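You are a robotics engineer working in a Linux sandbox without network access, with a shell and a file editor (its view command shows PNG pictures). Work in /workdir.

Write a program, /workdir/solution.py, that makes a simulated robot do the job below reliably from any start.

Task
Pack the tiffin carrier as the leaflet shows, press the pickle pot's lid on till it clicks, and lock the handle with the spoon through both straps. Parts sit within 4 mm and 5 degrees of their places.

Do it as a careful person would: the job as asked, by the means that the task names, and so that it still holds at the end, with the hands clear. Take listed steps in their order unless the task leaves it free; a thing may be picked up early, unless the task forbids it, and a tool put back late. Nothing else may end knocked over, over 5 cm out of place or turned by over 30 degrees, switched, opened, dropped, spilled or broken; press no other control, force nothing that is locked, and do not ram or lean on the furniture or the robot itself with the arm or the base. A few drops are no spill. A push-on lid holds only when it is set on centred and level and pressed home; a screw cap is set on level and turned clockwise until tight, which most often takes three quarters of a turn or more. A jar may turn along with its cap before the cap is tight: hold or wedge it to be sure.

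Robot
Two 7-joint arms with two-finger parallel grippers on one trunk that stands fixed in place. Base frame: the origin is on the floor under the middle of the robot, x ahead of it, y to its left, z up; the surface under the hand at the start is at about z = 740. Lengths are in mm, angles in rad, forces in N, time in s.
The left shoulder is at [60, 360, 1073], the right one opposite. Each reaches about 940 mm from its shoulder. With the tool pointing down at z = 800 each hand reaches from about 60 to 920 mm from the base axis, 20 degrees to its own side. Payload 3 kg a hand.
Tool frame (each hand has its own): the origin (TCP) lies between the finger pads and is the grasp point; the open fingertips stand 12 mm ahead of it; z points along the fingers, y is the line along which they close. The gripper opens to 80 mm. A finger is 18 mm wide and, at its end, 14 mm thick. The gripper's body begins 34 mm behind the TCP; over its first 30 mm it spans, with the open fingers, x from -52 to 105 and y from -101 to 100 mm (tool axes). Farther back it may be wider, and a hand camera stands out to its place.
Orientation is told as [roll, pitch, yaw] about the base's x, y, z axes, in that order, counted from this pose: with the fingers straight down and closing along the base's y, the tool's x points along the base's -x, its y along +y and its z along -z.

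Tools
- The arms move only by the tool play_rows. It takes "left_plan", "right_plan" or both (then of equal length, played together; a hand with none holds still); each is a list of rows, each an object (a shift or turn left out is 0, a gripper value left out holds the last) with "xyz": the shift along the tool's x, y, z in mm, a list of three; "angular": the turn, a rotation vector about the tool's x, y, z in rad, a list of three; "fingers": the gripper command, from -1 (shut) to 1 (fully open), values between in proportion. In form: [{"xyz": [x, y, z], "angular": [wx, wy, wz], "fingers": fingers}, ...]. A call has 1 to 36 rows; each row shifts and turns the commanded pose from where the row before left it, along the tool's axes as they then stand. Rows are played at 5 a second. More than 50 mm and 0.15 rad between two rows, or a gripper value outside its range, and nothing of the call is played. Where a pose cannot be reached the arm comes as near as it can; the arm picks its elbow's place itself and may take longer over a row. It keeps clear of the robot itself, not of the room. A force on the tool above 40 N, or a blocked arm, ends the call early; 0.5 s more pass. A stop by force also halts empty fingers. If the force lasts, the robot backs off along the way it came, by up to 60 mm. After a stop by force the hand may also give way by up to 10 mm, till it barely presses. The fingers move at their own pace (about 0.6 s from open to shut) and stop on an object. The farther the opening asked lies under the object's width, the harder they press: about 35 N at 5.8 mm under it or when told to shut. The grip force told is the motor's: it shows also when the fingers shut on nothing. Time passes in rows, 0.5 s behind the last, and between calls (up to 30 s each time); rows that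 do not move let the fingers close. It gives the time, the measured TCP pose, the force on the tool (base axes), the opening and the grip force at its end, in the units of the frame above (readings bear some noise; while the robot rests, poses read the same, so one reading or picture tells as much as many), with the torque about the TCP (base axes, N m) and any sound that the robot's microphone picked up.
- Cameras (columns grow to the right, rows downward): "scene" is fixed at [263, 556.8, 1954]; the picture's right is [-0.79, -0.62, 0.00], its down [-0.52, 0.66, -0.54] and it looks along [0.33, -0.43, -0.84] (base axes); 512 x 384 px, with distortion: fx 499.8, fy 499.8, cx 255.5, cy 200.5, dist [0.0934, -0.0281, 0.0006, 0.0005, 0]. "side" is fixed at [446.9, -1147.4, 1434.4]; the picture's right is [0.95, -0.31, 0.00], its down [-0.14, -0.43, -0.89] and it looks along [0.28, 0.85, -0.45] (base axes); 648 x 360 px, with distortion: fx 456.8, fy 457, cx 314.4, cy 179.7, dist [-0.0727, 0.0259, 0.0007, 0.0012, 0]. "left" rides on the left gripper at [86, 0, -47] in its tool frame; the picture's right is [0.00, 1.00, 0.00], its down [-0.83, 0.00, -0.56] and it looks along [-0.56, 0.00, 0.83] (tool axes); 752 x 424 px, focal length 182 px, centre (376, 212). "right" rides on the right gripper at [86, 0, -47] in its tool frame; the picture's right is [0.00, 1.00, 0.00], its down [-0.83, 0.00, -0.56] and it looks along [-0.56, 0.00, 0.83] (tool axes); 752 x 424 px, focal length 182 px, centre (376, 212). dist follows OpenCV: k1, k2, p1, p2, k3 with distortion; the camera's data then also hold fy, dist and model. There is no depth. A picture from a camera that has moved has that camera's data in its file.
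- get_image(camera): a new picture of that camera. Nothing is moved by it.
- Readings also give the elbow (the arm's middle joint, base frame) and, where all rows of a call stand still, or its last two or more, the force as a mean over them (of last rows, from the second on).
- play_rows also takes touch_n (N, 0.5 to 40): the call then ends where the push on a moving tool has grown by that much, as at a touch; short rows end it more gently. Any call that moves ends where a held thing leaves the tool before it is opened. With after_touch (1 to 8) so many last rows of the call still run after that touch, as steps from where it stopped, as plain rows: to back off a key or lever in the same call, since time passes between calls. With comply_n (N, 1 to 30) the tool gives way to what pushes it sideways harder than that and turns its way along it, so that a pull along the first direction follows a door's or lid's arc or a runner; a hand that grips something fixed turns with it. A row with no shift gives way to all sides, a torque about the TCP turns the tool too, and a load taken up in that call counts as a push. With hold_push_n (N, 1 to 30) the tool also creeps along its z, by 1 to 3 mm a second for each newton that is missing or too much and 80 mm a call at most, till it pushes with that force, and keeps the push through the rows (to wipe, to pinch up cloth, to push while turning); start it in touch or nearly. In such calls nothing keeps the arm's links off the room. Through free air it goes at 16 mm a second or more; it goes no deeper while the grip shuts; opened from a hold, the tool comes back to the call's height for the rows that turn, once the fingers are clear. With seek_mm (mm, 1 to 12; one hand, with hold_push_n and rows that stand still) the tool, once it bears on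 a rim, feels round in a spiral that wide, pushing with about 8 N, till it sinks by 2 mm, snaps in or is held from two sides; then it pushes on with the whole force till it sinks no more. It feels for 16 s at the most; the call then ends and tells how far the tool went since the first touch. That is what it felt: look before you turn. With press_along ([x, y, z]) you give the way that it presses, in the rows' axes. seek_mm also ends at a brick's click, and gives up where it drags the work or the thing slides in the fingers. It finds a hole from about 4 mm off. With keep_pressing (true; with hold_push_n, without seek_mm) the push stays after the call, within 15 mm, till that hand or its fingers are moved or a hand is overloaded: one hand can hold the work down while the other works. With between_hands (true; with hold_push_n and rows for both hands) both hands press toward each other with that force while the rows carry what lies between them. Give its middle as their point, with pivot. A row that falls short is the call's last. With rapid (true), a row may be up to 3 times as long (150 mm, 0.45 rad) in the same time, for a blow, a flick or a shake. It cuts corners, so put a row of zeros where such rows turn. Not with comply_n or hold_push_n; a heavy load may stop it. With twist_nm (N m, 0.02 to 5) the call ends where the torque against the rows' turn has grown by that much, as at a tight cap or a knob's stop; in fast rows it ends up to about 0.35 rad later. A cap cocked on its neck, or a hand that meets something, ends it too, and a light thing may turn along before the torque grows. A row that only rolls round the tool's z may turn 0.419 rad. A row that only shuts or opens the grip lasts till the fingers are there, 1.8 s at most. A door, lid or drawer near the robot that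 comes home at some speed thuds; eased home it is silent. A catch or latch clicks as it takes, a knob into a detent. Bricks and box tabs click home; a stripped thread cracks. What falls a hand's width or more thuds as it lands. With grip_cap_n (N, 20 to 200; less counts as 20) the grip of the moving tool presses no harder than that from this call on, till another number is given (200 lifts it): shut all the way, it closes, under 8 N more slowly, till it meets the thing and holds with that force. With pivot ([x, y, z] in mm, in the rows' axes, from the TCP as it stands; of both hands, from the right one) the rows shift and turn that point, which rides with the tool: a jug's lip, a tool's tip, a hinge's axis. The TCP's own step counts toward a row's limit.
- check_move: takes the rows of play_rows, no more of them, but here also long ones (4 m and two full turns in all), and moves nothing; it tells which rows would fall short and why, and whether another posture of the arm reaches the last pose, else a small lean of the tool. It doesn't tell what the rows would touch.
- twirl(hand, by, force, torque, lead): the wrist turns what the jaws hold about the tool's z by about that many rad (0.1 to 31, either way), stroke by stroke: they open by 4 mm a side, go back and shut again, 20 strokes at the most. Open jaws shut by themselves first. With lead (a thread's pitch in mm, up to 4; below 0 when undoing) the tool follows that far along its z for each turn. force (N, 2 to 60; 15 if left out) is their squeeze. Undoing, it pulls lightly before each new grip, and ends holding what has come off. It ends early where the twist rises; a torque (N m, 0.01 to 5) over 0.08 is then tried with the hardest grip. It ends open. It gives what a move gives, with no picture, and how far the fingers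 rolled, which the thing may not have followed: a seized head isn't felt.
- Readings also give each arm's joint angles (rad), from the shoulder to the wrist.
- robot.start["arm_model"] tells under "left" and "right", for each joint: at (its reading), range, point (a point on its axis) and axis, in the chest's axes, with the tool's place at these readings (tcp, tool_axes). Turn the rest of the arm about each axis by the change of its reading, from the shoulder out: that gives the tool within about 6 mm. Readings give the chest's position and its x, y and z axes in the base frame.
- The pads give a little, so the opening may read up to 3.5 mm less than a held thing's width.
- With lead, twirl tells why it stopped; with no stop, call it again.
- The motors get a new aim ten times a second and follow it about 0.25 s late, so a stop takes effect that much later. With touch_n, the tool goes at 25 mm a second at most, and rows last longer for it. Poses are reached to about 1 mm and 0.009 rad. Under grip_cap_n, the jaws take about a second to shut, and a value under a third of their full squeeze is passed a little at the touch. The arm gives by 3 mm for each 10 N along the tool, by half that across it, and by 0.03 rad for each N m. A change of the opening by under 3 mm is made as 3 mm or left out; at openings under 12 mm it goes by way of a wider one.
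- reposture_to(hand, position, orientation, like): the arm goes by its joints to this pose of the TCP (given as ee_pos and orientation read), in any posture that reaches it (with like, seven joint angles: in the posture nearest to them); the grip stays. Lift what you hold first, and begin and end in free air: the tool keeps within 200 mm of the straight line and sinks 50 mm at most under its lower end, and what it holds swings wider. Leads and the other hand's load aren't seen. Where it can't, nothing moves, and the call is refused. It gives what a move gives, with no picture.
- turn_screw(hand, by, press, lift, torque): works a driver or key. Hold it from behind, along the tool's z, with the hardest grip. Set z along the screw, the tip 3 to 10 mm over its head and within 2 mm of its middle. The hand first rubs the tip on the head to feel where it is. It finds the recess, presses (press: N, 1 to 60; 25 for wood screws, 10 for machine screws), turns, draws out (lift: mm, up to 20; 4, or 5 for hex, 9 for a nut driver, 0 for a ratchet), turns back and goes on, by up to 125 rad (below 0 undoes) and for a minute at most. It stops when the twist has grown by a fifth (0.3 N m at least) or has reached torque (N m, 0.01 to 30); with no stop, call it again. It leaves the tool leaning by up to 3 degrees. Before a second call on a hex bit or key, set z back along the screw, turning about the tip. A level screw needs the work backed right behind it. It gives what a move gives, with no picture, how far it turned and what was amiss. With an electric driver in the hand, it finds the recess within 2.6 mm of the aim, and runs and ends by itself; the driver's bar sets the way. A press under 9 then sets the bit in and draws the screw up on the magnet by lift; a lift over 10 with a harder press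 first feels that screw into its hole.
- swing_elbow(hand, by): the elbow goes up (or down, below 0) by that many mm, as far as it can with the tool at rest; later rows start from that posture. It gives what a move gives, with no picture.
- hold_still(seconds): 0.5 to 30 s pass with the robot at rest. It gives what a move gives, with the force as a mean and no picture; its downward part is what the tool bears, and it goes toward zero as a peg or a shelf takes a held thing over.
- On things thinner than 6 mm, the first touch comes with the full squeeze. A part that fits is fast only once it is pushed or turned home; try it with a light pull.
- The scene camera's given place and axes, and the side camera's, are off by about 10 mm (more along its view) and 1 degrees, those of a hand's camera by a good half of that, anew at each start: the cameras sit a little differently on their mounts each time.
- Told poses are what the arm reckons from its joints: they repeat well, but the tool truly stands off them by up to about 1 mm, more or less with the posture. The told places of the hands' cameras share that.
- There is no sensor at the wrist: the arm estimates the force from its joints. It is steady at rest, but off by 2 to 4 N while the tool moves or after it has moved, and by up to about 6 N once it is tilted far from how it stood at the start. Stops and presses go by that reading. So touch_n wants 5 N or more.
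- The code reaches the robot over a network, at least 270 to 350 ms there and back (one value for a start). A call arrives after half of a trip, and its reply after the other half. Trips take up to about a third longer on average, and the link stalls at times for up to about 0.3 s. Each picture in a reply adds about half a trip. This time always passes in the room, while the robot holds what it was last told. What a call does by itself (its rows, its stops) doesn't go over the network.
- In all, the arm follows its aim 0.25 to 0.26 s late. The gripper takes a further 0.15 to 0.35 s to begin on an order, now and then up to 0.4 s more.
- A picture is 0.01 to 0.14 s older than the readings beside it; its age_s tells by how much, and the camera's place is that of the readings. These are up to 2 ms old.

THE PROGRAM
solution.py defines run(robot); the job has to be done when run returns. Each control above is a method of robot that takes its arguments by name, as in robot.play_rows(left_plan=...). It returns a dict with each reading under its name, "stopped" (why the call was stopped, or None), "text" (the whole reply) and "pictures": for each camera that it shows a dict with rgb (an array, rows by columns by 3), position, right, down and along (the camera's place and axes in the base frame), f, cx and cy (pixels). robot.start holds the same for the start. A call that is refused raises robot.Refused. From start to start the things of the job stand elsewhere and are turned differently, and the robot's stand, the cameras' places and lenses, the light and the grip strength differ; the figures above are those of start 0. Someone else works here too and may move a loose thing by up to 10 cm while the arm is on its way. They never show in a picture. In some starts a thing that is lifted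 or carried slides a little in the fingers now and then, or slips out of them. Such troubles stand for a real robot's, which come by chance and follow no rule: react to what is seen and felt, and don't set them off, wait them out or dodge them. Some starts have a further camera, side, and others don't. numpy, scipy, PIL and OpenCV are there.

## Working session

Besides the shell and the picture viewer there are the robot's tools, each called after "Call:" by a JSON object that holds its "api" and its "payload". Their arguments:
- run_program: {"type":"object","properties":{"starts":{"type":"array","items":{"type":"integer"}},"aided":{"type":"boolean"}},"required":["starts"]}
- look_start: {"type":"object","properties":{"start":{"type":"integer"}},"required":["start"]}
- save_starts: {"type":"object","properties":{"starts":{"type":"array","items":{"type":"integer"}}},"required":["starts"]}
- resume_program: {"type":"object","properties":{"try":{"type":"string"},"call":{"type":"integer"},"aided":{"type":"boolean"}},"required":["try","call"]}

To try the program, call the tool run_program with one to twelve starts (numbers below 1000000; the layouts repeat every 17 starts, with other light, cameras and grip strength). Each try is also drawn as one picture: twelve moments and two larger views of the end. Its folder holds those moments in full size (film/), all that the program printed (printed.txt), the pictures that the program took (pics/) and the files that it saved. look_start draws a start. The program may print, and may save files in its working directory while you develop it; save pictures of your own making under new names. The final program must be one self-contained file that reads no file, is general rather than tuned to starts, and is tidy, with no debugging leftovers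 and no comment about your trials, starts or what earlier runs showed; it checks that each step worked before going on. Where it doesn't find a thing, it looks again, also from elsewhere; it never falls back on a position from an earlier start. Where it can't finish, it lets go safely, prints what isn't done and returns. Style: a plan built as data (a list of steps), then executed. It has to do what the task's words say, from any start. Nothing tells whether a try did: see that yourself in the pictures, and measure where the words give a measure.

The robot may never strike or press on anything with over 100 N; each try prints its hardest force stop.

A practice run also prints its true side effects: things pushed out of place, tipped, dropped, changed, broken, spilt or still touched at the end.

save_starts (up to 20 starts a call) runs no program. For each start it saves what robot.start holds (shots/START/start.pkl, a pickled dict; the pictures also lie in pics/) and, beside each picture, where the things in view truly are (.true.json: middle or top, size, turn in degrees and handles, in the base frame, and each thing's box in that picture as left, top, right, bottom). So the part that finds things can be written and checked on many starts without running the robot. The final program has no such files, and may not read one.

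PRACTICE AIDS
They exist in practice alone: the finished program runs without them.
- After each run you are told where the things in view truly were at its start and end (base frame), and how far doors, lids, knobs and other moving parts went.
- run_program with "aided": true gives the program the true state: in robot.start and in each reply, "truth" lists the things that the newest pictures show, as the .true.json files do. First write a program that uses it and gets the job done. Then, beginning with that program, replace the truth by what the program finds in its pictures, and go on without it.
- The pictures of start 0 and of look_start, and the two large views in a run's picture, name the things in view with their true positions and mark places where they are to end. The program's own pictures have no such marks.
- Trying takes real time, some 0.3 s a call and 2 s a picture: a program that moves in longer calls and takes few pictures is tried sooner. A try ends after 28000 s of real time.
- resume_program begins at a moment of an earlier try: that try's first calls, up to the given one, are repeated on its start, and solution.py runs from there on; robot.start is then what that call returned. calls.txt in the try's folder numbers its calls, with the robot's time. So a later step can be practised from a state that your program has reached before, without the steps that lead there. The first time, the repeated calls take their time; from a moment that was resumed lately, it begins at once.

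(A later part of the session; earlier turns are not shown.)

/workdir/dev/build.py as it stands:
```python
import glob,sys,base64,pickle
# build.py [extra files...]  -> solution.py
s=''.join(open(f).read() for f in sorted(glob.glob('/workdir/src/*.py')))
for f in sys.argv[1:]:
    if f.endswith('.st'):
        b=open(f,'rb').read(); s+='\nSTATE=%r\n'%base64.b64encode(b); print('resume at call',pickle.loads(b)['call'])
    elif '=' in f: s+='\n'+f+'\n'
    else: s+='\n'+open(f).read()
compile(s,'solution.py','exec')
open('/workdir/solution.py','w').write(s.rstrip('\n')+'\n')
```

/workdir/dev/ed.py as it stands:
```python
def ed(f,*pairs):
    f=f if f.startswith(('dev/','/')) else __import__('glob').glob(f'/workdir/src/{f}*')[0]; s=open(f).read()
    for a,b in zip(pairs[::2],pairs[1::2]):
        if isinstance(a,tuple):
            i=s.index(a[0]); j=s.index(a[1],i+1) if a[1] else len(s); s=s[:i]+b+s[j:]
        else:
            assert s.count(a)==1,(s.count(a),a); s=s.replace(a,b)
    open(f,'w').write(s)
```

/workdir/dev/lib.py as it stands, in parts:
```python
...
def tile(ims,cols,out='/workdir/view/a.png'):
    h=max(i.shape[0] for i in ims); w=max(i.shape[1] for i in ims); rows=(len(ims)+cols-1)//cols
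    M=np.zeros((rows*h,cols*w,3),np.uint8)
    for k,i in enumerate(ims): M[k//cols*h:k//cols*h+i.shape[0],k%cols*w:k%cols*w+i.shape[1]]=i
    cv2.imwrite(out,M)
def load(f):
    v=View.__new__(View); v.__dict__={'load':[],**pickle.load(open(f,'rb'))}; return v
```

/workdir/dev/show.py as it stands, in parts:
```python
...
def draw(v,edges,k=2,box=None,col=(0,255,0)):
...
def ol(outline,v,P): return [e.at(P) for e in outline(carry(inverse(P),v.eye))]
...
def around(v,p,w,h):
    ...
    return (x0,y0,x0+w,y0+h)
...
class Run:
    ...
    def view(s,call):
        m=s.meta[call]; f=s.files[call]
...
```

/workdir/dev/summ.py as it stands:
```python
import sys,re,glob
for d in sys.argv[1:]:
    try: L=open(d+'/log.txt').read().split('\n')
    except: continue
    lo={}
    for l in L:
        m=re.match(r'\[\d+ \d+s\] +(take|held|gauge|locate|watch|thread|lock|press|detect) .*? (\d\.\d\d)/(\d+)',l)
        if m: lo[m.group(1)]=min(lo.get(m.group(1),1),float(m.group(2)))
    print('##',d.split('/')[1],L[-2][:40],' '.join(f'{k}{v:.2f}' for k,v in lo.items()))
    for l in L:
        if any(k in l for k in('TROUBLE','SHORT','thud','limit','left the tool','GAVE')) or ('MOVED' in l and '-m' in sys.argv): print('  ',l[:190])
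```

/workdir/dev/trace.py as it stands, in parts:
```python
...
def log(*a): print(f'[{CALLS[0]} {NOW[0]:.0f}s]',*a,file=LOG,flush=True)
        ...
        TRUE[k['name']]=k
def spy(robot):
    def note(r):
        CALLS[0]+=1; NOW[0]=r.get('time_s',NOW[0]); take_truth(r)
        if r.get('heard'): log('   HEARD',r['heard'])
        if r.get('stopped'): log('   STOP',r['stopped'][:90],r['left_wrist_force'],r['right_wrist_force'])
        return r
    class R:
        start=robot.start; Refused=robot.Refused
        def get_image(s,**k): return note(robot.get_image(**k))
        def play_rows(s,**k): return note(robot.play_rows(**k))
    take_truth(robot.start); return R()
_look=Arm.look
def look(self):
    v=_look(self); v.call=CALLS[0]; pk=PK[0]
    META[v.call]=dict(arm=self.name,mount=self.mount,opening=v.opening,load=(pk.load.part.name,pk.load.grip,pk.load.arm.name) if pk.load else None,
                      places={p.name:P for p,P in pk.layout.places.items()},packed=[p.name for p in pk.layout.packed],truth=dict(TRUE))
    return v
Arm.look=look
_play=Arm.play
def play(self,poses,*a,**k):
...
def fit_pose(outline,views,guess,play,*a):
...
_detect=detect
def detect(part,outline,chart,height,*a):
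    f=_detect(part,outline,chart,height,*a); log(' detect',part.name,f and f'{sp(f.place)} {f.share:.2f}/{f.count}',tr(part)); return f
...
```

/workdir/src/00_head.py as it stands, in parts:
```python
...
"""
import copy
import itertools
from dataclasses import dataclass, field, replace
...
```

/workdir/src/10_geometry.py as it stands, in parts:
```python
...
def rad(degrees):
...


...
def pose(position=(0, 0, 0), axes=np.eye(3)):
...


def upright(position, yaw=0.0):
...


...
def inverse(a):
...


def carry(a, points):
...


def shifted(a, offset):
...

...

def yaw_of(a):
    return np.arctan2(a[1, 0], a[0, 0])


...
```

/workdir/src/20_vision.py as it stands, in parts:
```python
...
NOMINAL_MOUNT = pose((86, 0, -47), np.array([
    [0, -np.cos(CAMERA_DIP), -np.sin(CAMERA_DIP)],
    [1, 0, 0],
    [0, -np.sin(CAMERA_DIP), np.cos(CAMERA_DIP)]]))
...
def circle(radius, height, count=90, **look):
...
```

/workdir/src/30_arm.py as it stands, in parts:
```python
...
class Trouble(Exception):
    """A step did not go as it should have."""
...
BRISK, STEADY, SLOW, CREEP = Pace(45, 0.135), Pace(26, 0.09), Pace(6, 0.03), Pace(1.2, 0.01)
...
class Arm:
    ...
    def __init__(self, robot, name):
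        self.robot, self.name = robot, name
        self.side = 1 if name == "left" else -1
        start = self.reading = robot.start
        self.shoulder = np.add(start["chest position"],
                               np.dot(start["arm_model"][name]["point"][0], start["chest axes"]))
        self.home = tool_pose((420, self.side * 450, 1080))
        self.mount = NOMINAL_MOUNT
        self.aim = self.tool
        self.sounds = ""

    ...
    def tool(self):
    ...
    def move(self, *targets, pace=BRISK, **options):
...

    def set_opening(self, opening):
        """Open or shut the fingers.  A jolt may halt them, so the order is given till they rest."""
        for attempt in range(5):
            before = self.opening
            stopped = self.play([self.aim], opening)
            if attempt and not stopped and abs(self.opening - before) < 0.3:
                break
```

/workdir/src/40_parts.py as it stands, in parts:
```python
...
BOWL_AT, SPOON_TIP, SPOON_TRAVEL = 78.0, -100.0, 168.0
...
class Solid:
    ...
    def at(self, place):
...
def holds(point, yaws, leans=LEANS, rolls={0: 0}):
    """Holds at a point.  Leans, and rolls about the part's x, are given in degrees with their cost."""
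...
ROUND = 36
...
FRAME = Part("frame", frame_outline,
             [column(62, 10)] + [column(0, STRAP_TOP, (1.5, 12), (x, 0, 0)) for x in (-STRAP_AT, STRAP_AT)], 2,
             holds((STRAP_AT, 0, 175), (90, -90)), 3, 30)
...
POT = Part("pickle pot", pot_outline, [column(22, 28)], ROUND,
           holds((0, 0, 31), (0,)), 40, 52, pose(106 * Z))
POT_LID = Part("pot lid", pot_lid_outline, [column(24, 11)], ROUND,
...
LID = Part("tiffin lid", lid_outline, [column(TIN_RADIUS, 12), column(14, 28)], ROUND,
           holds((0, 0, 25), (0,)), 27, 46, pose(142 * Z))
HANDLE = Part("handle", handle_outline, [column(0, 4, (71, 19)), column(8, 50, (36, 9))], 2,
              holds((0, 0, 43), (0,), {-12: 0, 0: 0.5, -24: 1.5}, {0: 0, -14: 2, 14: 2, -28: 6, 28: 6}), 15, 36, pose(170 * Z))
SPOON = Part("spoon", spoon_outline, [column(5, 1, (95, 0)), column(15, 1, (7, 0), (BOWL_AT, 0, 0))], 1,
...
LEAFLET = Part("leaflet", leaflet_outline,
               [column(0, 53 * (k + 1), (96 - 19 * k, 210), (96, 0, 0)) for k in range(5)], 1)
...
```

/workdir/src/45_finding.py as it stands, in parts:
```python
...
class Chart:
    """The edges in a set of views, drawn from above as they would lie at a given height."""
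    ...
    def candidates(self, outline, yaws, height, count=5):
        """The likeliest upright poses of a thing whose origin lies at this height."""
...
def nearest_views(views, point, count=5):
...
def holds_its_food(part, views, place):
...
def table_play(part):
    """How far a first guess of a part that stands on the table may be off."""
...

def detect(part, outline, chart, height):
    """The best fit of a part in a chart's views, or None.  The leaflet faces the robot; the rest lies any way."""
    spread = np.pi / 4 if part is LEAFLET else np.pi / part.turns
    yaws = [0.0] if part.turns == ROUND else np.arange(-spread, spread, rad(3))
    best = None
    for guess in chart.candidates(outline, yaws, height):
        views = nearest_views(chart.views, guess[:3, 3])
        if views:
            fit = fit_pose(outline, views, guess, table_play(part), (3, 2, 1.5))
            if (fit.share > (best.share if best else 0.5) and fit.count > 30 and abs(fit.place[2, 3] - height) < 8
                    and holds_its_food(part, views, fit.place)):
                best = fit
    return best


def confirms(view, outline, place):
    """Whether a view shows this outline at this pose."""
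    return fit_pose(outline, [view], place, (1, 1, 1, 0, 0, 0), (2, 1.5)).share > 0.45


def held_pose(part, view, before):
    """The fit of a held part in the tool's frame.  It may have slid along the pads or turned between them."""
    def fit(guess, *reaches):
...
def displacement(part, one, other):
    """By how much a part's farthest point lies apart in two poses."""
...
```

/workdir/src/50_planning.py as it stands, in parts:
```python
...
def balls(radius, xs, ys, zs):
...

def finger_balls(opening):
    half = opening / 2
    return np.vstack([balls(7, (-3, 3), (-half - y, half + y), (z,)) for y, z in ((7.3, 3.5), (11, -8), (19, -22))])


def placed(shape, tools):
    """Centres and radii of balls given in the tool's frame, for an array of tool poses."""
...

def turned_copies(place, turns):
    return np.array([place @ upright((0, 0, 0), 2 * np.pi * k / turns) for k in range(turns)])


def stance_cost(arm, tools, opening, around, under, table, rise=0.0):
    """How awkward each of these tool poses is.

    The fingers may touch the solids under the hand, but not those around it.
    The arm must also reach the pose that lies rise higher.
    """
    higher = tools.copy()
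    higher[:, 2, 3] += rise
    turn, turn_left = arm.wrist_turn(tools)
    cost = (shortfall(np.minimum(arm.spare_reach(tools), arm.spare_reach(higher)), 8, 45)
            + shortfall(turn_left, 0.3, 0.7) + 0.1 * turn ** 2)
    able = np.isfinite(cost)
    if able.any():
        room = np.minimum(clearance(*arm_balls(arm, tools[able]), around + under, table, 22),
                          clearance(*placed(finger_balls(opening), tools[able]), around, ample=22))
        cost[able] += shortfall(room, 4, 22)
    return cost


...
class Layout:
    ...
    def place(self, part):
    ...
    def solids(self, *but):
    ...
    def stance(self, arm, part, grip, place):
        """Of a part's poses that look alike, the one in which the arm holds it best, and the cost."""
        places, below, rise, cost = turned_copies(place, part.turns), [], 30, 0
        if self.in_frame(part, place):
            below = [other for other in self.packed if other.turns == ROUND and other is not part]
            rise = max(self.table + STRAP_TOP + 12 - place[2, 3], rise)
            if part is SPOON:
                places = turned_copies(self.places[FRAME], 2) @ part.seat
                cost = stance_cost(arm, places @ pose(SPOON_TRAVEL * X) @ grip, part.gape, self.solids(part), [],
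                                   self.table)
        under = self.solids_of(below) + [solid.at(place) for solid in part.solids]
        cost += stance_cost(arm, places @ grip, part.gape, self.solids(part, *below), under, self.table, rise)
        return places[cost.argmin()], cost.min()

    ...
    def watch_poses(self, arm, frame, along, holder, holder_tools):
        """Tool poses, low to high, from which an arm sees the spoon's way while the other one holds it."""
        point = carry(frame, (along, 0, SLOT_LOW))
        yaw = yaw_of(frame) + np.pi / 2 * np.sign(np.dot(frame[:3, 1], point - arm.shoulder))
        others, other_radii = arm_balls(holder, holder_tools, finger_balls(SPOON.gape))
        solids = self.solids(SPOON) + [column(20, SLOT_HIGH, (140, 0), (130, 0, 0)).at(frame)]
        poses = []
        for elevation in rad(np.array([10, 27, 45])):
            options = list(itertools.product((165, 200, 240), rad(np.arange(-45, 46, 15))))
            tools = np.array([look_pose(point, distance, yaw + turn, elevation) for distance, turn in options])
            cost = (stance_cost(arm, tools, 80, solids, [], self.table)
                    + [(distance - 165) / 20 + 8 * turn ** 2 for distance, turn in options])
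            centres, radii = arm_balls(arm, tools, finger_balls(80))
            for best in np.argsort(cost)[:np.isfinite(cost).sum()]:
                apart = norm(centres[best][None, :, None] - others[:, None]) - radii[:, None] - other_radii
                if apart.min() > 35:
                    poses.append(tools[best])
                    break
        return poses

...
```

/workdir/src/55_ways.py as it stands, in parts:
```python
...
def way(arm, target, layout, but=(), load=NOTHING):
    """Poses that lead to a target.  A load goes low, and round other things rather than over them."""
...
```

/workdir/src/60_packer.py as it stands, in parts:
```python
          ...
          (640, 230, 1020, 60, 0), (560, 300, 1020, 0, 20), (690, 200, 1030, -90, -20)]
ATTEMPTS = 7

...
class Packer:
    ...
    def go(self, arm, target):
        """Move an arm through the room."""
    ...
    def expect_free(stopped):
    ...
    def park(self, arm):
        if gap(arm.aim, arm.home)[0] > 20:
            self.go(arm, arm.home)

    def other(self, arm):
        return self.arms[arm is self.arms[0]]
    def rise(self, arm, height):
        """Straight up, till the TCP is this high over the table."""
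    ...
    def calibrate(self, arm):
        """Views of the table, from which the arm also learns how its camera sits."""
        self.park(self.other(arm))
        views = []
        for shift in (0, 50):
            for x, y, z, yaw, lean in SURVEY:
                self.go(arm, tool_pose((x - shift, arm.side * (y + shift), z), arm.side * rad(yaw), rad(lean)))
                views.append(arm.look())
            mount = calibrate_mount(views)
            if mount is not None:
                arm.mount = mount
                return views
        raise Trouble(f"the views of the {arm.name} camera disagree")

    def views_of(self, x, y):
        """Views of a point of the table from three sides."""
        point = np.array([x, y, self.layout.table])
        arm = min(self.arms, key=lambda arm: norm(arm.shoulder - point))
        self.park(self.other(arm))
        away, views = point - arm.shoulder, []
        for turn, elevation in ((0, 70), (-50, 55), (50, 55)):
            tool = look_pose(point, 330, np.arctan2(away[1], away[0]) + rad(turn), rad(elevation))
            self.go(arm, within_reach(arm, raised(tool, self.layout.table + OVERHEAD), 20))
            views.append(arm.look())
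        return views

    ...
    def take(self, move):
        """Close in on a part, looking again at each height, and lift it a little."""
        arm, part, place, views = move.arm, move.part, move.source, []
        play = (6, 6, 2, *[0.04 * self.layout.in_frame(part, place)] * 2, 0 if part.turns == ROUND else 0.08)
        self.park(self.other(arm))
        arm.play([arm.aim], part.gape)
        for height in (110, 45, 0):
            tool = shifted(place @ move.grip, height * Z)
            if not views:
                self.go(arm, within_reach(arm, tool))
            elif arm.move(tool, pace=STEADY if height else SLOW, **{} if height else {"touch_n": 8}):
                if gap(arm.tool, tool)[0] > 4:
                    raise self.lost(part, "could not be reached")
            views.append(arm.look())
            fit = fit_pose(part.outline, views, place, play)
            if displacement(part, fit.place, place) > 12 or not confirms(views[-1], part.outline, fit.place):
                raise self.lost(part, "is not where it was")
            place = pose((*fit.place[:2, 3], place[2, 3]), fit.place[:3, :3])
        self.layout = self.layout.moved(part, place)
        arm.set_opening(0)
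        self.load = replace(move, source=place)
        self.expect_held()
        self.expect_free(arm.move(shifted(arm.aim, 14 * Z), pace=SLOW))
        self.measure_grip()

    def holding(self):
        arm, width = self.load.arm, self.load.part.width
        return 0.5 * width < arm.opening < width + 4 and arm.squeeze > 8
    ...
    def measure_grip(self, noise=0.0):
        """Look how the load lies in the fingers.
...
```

```bash
cd /workdir && cat > /tmp/a.py <<'E'
exec(open('/workdir/dev/show.py').read())
R=Run('018_start0'); ims=[]
calls=[c for c in sorted(R.meta) if 76<c<=84]+[87]
P=upright((769,-1,740),rad(-110))
for c in calls:
    v=R.view(c)
    ims.append(draw(v,ol(frame_outline,v,P),3,around(v,carry(P,(0,0,110)),200,260)))
tile(ims,4)
E
python3 /tmp/a.py
```

```text
(no output)
```

View /workdir/view/a.png

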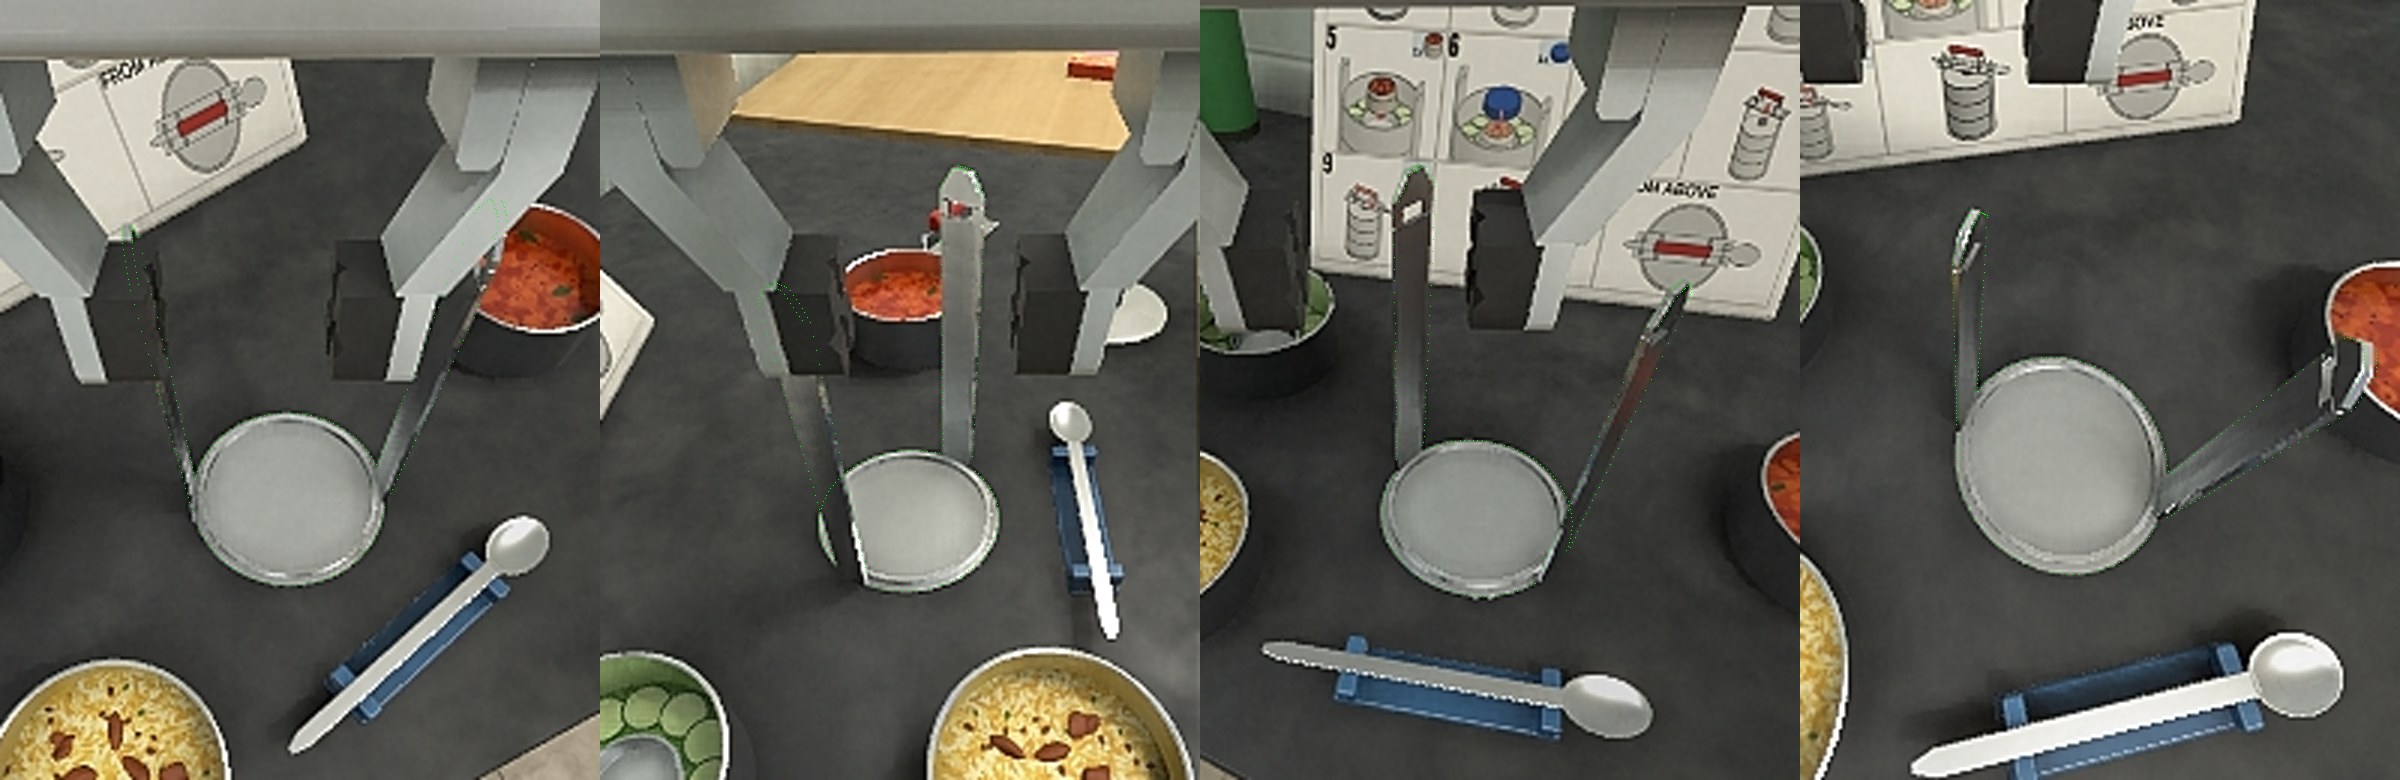

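```bash
cd /workdir && grep -n "=====" runs/018_start4/log.txt | sed -n '5,9p'; cat > /tmp/a.py <<'E'
exec(open('/workdir/dev/show.py').read())
R=Run('018_start4'); ims=[]
calls=[c for c in sorted(R.meta) if R.meta[c]['load'] and R.meta[c]['load'][0]=='pickle pot']
print(calls)
after=[c for c in sorted(R.meta) if c>calls[-1]][:1]
for c in [calls[1],calls[-1]]+after:
    v=R.view(c); F=R.meta[after[0]]['places']['frame']
    e=[circle(26,96+h,40).at(F) for h in (10,20,30)]
    ims.append(draw(v,e if c==calls[1] else [],3,around(v,carry(F,(0,0,120)),240,240)))
tile(ims,3)
E
python3 /tmp/a.py
```

```text
61:[125 229s] ===== 4 set the salad tin on the curry tin
80:[161 284s] ===== 5 set the pickle pot in the salad tin
99:[196 332s] ===== 6 lay the pot's lid on the pot
117:[229 377s] ===== 7 press the pot's lid on till it clicks
122:[245 399s] ===== 8 lay the tiffin lid on the salad tin
[172, 174, 176, 178, 180, 182, 184, 186, 188]
```

View /workdir/view/a.png

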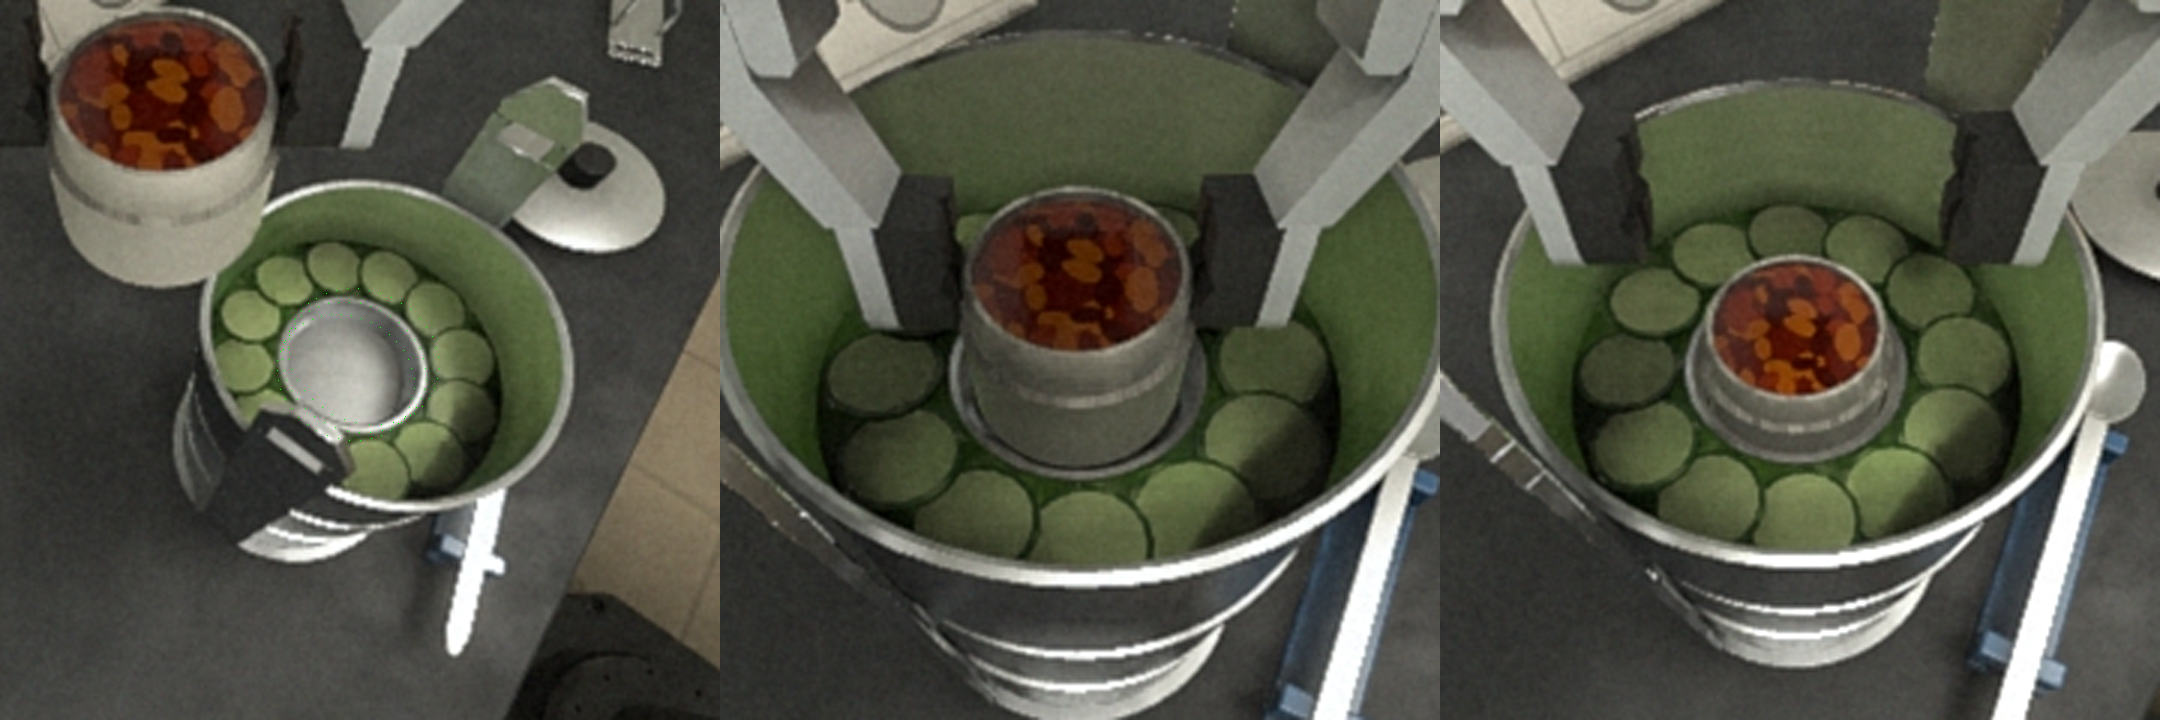

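```bash
cd /workdir && cat > /tmp/e.py <<'E'
exec(open('dev/ed.py').read())
ed('40','holds((0, 0, 31), (0,)), 40, 52,','holds((0, 0, 25), (0,)), 44, 53,',
'holds((0, 0, 43), (0,)','holds((0, 0, 38.5), (0,)',
'holds((0, 0, 25), (0,)), 27, 46','holds((0, 0, 24.5), (0,)), 27, 46')
ed('50','''def finger_balls(opening):
    half = opening / 2
    return np.vstack([balls(7, (-3, 3), (-half - y, half + y), (z,)) for y, z in ((7.3, 3.5), (11, -8), (19, -22))])
''','''def finger_balls(*openings):
    return np.vstack([balls(7, (-3, 3), (-opening / 2 - y, opening / 2 + y), (z,))
                      for opening in openings for y, z in ((7.3, 3.5), (11, -8), (19, -22))])
''',
'def stance_cost(arm, tools, opening, around','def stance_cost(arm, tools, openings, around',
'placed(finger_balls(opening), tools[able])','placed(finger_balls(*openings), tools[able])',
'''places @ pose(SPOON_TRAVEL * X) @ grip, part.gape, self.solids(part), [],
                                   self.table)''','''places @ pose(SPOON_TRAVEL * X) @ grip, [part.gape], self.solids(part), [],
                                   self.table)''',
'''        cost += stance_cost(arm, places @ grip, part.gape, self.solids(part, *below), under, self.table, rise)''',
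'''        cost += stance_cost(arm, places @ grip, (part.gape, part.width), self.solids(part, *below), under,
                            self.table, rise)''',
'stance_cost(arm, tools, 80, solids','stance_cost(arm, tools, [80], solids')
ed('45',('def detect(','def confirms'),'''def detect(part, outline, chart, height):
    """The best fit of a part in a chart's views, or None.  The leaflet faces the robot; the rest lies any way."""
    spread = np.pi / 4 if part is LEAFLET else np.pi / part.turns
    yaws = [0.0] if part.turns == ROUND else np.arange(-spread, spread, rad(3))

    def best_of(guesses):
        best = None
        for guess in guesses:
            views = nearest_views(chart.views, guess[:3, 3])
            fit = views and fit_pose(outline, views, guess, table_play(part), (3, 2, 1.5))
            if (fit and fit.share > (best.share if best else 0.5) and fit.count > 30
                    and abs(fit.place[2, 3] - height) < 8 and holds_its_food(part, views, fit.place)):
                best = fit
        return best

    found = best_of(chart.candidates(outline, yaws, height))
    if found and part is FRAME:
        return best_of(turned_copies(found.place, 72)[:36])
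    return found


''')
ed('50',('def turned_copies','def stance_cost'),'')
ed('10','def yaw_of(a):','''def turned_copies(place, turns):
    return np.array([place @ upright((0, 0, 0), 2 * np.pi * k / turns) for k in range(turns)])


def yaw_of(a):''')
ed('30','''        self.mount = NOMINAL_MOUNT
''','''        self.posture = start[name + "_joint angles"]
        self.mount = NOMINAL_MOUNT
''','''    def set_opening(self, opening):''','''    def unwind(self):
        """At home: bring the elbow back up, if it has wandered aside."""
        joints = self.reading[self.name + "_joint angles"]
        if max(abs(joints[0]), abs(joints[2])) > 0.9:
            with contextlib.suppress(self.robot.Refused):
                self.reading = self.robot.reposture_to(hand=self.name, position=self.home[:3, 3].tolist(),
                                                       orientation=[0, 0, 0], like=self.posture)
                self.aim = self.tool

    def set_opening(self, opening):''')
ed('00','import copy\n','import contextlib\nimport copy\n')
ed('60','''            self.go(arm, arm.home)
''','''            self.go(arm, arm.home)
            arm.unwind()
''',
'''        away, views = point - arm.shoulder, []
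''','''        arm.play([arm.aim], 80)
        away, views = point + 30 * Z - arm.shoulder, []
''',
'''        arm.look()
        self.rise(arm, tool[2, 3] - self.layout.table + 45)
''','''        arm.move(shifted(arm.aim, 25 * Z), pace=STEADY)
        arm.look()
        self.rise(arm, tool[2, 3] - self.layout.table + 45)
''',
'''        self.expect_free(arm.move(shifted(arm.aim, 14 * Z), pace=SLOW))
        self.measure_grip()
''','''        self.expect_free(arm.move(shifted(arm.aim, 14 * Z), pace=SLOW))
        self.measure_grip()
        if displacement(part, inverse(self.load.grip), inverse(move.grip)) > 6:
            raise Trouble(f"the {part.name} has slid in the fingers")
''','ATTEMPTS = 7','ATTEMPTS = 10')
ed('60','away, views = point + 30 * Z - arm.shoulder, []','away, views = point - arm.shoulder, []')
ed('dev/trace.py','''        def play_rows(s,**k): return note(robot.play_rows(**k))
''','''        def play_rows(s,**k):
            r=note(robot.play_rows(**k))
            for n in('left','right'):
                j=r[n+'_joint angles']; m=robot_model[n]
                if n+'_plan' in k and min(min(a-lo,hi-a) for a,(lo,hi) in zip(j,m))<.15: log('   LIMIT',n,j)
            return r
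        def reposture_to(s,**k):
            r=note(robot.reposture_to(**k)); log('   REPOSTURE',k['hand'],[a for a in PK[0].arms if a.name==k['hand']][0].reading[k['hand']+'_joint angles'],r[k['hand']+'_joint angles'],r[k['hand']+'_ee_pos'],r[k['hand']+'_orientation']); return r
''','''def spy(robot):''','''robot_model={n:[[-2.86234, 2.86234], [-1.72788, 1.72788], [-2.86234, 2.86234], [0.10472, 3.03687], [-2.86234, 2.86234], [-0.57596, 3.12414], [-3.64774, 2.07694]] for n in('left','right')}
def spy(robot):''',
"""log('   STOP',r['stopped'][:90],r['left_wrist_force'],r['right_wrist_force'])""","""log('   STOP',r['stopped'][:70],r['left_ee_pos'],r['right_ee_pos'])""")
ed('dev/summ.py',"'thud','limit','left the tool','GAVE'","'left the tool','GAVE','REPOSTURE'","print('  ',l[:190])","print('  ',l[:190]) if 'ended early (stopped' not in l else 0")
E
python3 /tmp/e.py
cat > /tmp/a.py <<'E'
exec(open('/workdir/dev/show.py').read())
R=Run('018_start0')
vs=[R.view(c) for c in sorted(R.meta) if 76<c<=84]
t=time.time(); f=detect(FRAME,frame_outline,Chart(vs,(500,-200),(960,260)),740); print(f,np.degrees(yaw_of(f.place)),time.time()-t)
E
python3 /tmp/a.py;  python3 dev/plan_test.py 8 ; python3 dev/build.py dev/trace.py
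```

```text
8 15s 809,120 -> 649,84,70 l0 3 | rice l0 0 | curr r-36 18 RELAY | curr r0 0 | sala l-36 21 RELAY | sala l0 0 | pick l0 3 | plid l0 3 | tiff r0 0 | hand r0 1 | lock 19 | spoo r15 10Traceback (most recent call last):
  File "/tmp/a.py", line 4, in <module>
    t=time.time(); f=detect(FRAME,frame_outline,Chart(vs,(500,-200),(960,260)),740); print(f,np.degrees(yaw_of(f.place)),time.time()-t)
                                                                                                               ^^^^^^^
AttributeError: 'NoneType' object has no attribute 'place'
```

```bash
cd /workdir && cat > /tmp/a.py <<'E'
exec(open('/workdir/dev/show.py').read())
R=Run('018_start0')
print([(c,R.meta[c]['arm']) for c in sorted(R.meta) if 70<c<=90])
vs=[R.view(c) for c in sorted(R.meta) if 76<c<=84]
ch=Chart(vs,(500,-200),(960,260))
for g in ch.candidates(frame_outline,np.arange(-np.pi/2,np.pi/2,rad(3)),740):
    v=nearest_views(vs,g[:3,3]); f=v and fit_pose(frame_outline,v,g,table_play(FRAME),(3,2,1.5))
    print(g[:2,3],np.degrees(yaw_of(g)),len(v),f and (f.place[:3,3],f.share,f.count))
for y in range(0,180,5):
    f=fit_pose(frame_outline,vs,upright((769,-1,740),rad(y)),table_play(FRAME),(3,2,1.5)); print(y,round(np.degrees(yaw_of(f.place))),round(f.share,2),f.count,end=' | ')
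E
python3 /tmp/a.py
```

```text
[(73, 'right'), (75, 'right'), (80, 'left'), (82, 'left'), (84, 'left'), (87, 'left'), (89, 'left')]
[770.   0.] -35.99999999999992 3 (array([768.642,   0.084, 740.043]), 0.3984450923226433, 329)
[790.    2.5] -62.999999999999964 3 (array([789.943,   1.646, 739.676]), 0.28952772073921973, 211)
[785.  30.] 15.00000000000015 3 (array([783.879,  28.632, 741.535]), 0.21601595896266743, 130)
[740.  112.5] -65.99999999999997 3 (array([740.722, 112.452, 740.545]), 0.25710560625814866, 200)
[710. 120.] -59.99999999999996 3 (array([708.953, 121.572, 742.629]), 0.22427253371185238, 192)
0 1 0.62 345 | 5 6 0.62 344 | 10 12 0.61 340 | 15 14 0.59 352 | 20 21 0.55 337 | 25 27 0.52 349 | 30 30 0.49 350 | 35 33 0.48 342 | 40 45 0.51 402 | 45 47 0.52 413 | 50 47 0.53 418 | 55 51 0.5 374 | 60 63 0.58 394 | 65 70 0.87 613 | 70 70 0.87 611 | 75 70 0.87 612 | 80 72 0.75 528 | 85 85 0.57 386 | 90 93 0.64 456 | 95 94 0.64 467 | 100 97 0.63 455 | 105 104 0.56 416 | 110 108 0.52 391 | 115 117 0.47 372 | 120 120 0.45 358 | 125 125 0.45 365 | 130 131 0.45 375 | 135 136 0.4 342 | 140 140 0.4 338 | 145 145 0.4 334 | 150 150 0.44 347 | 155 155 0.44 322 | 160 161 0.48 329 | 165 168 0.55 333 | 170 169 0.6 353 | 175 176 0.61 339 | 
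```

```bash
cd /workdir && cat > /tmp/e.py <<'E'
exec(open('dev/ed.py').read())
ed('45',('''
    def best_of(guesses):''','def confirms'),'''    guesses = chart.candidates(outline, yaws, height)
    if part is FRAME:   # the chart hardly shows its thin straps
        guesses = [guess for place in guesses for guess in turned_copies(place, 40)[:20]]
    best = None
    for guess in guesses:
        views = nearest_views(chart.views, guess[:3, 3])
        if views:
            fit = fit_pose(outline, views, guess, table_play(part), (3, 2, 1.5))
            if (fit.share > (best.share if best else 0.5) and fit.count > 30 and abs(fit.place[2, 3] - height) < 8
                    and holds_its_food(part, views, fit.place)):
                best = fit
    return best


''')
E
python3 /tmp/e.py
cat > /tmp/a.py <<'E'
exec(open('/workdir/dev/show.py').read())
R=Run('018_start0')
vs=[R.view(c) for c in sorted(R.meta) if 76<c<=84]
t=time.time(); f=detect(FRAME,frame_outline,Chart(vs,(500,-200),(960,260)),740); print(f.share,np.degrees(yaw_of(f.place)),time.time()-t)
E
python3 /tmp/a.py; python3 dev/build.py dev/trace.py
```

```text
0.8646684831970938 70.3369008659286 4.112175464630127
```

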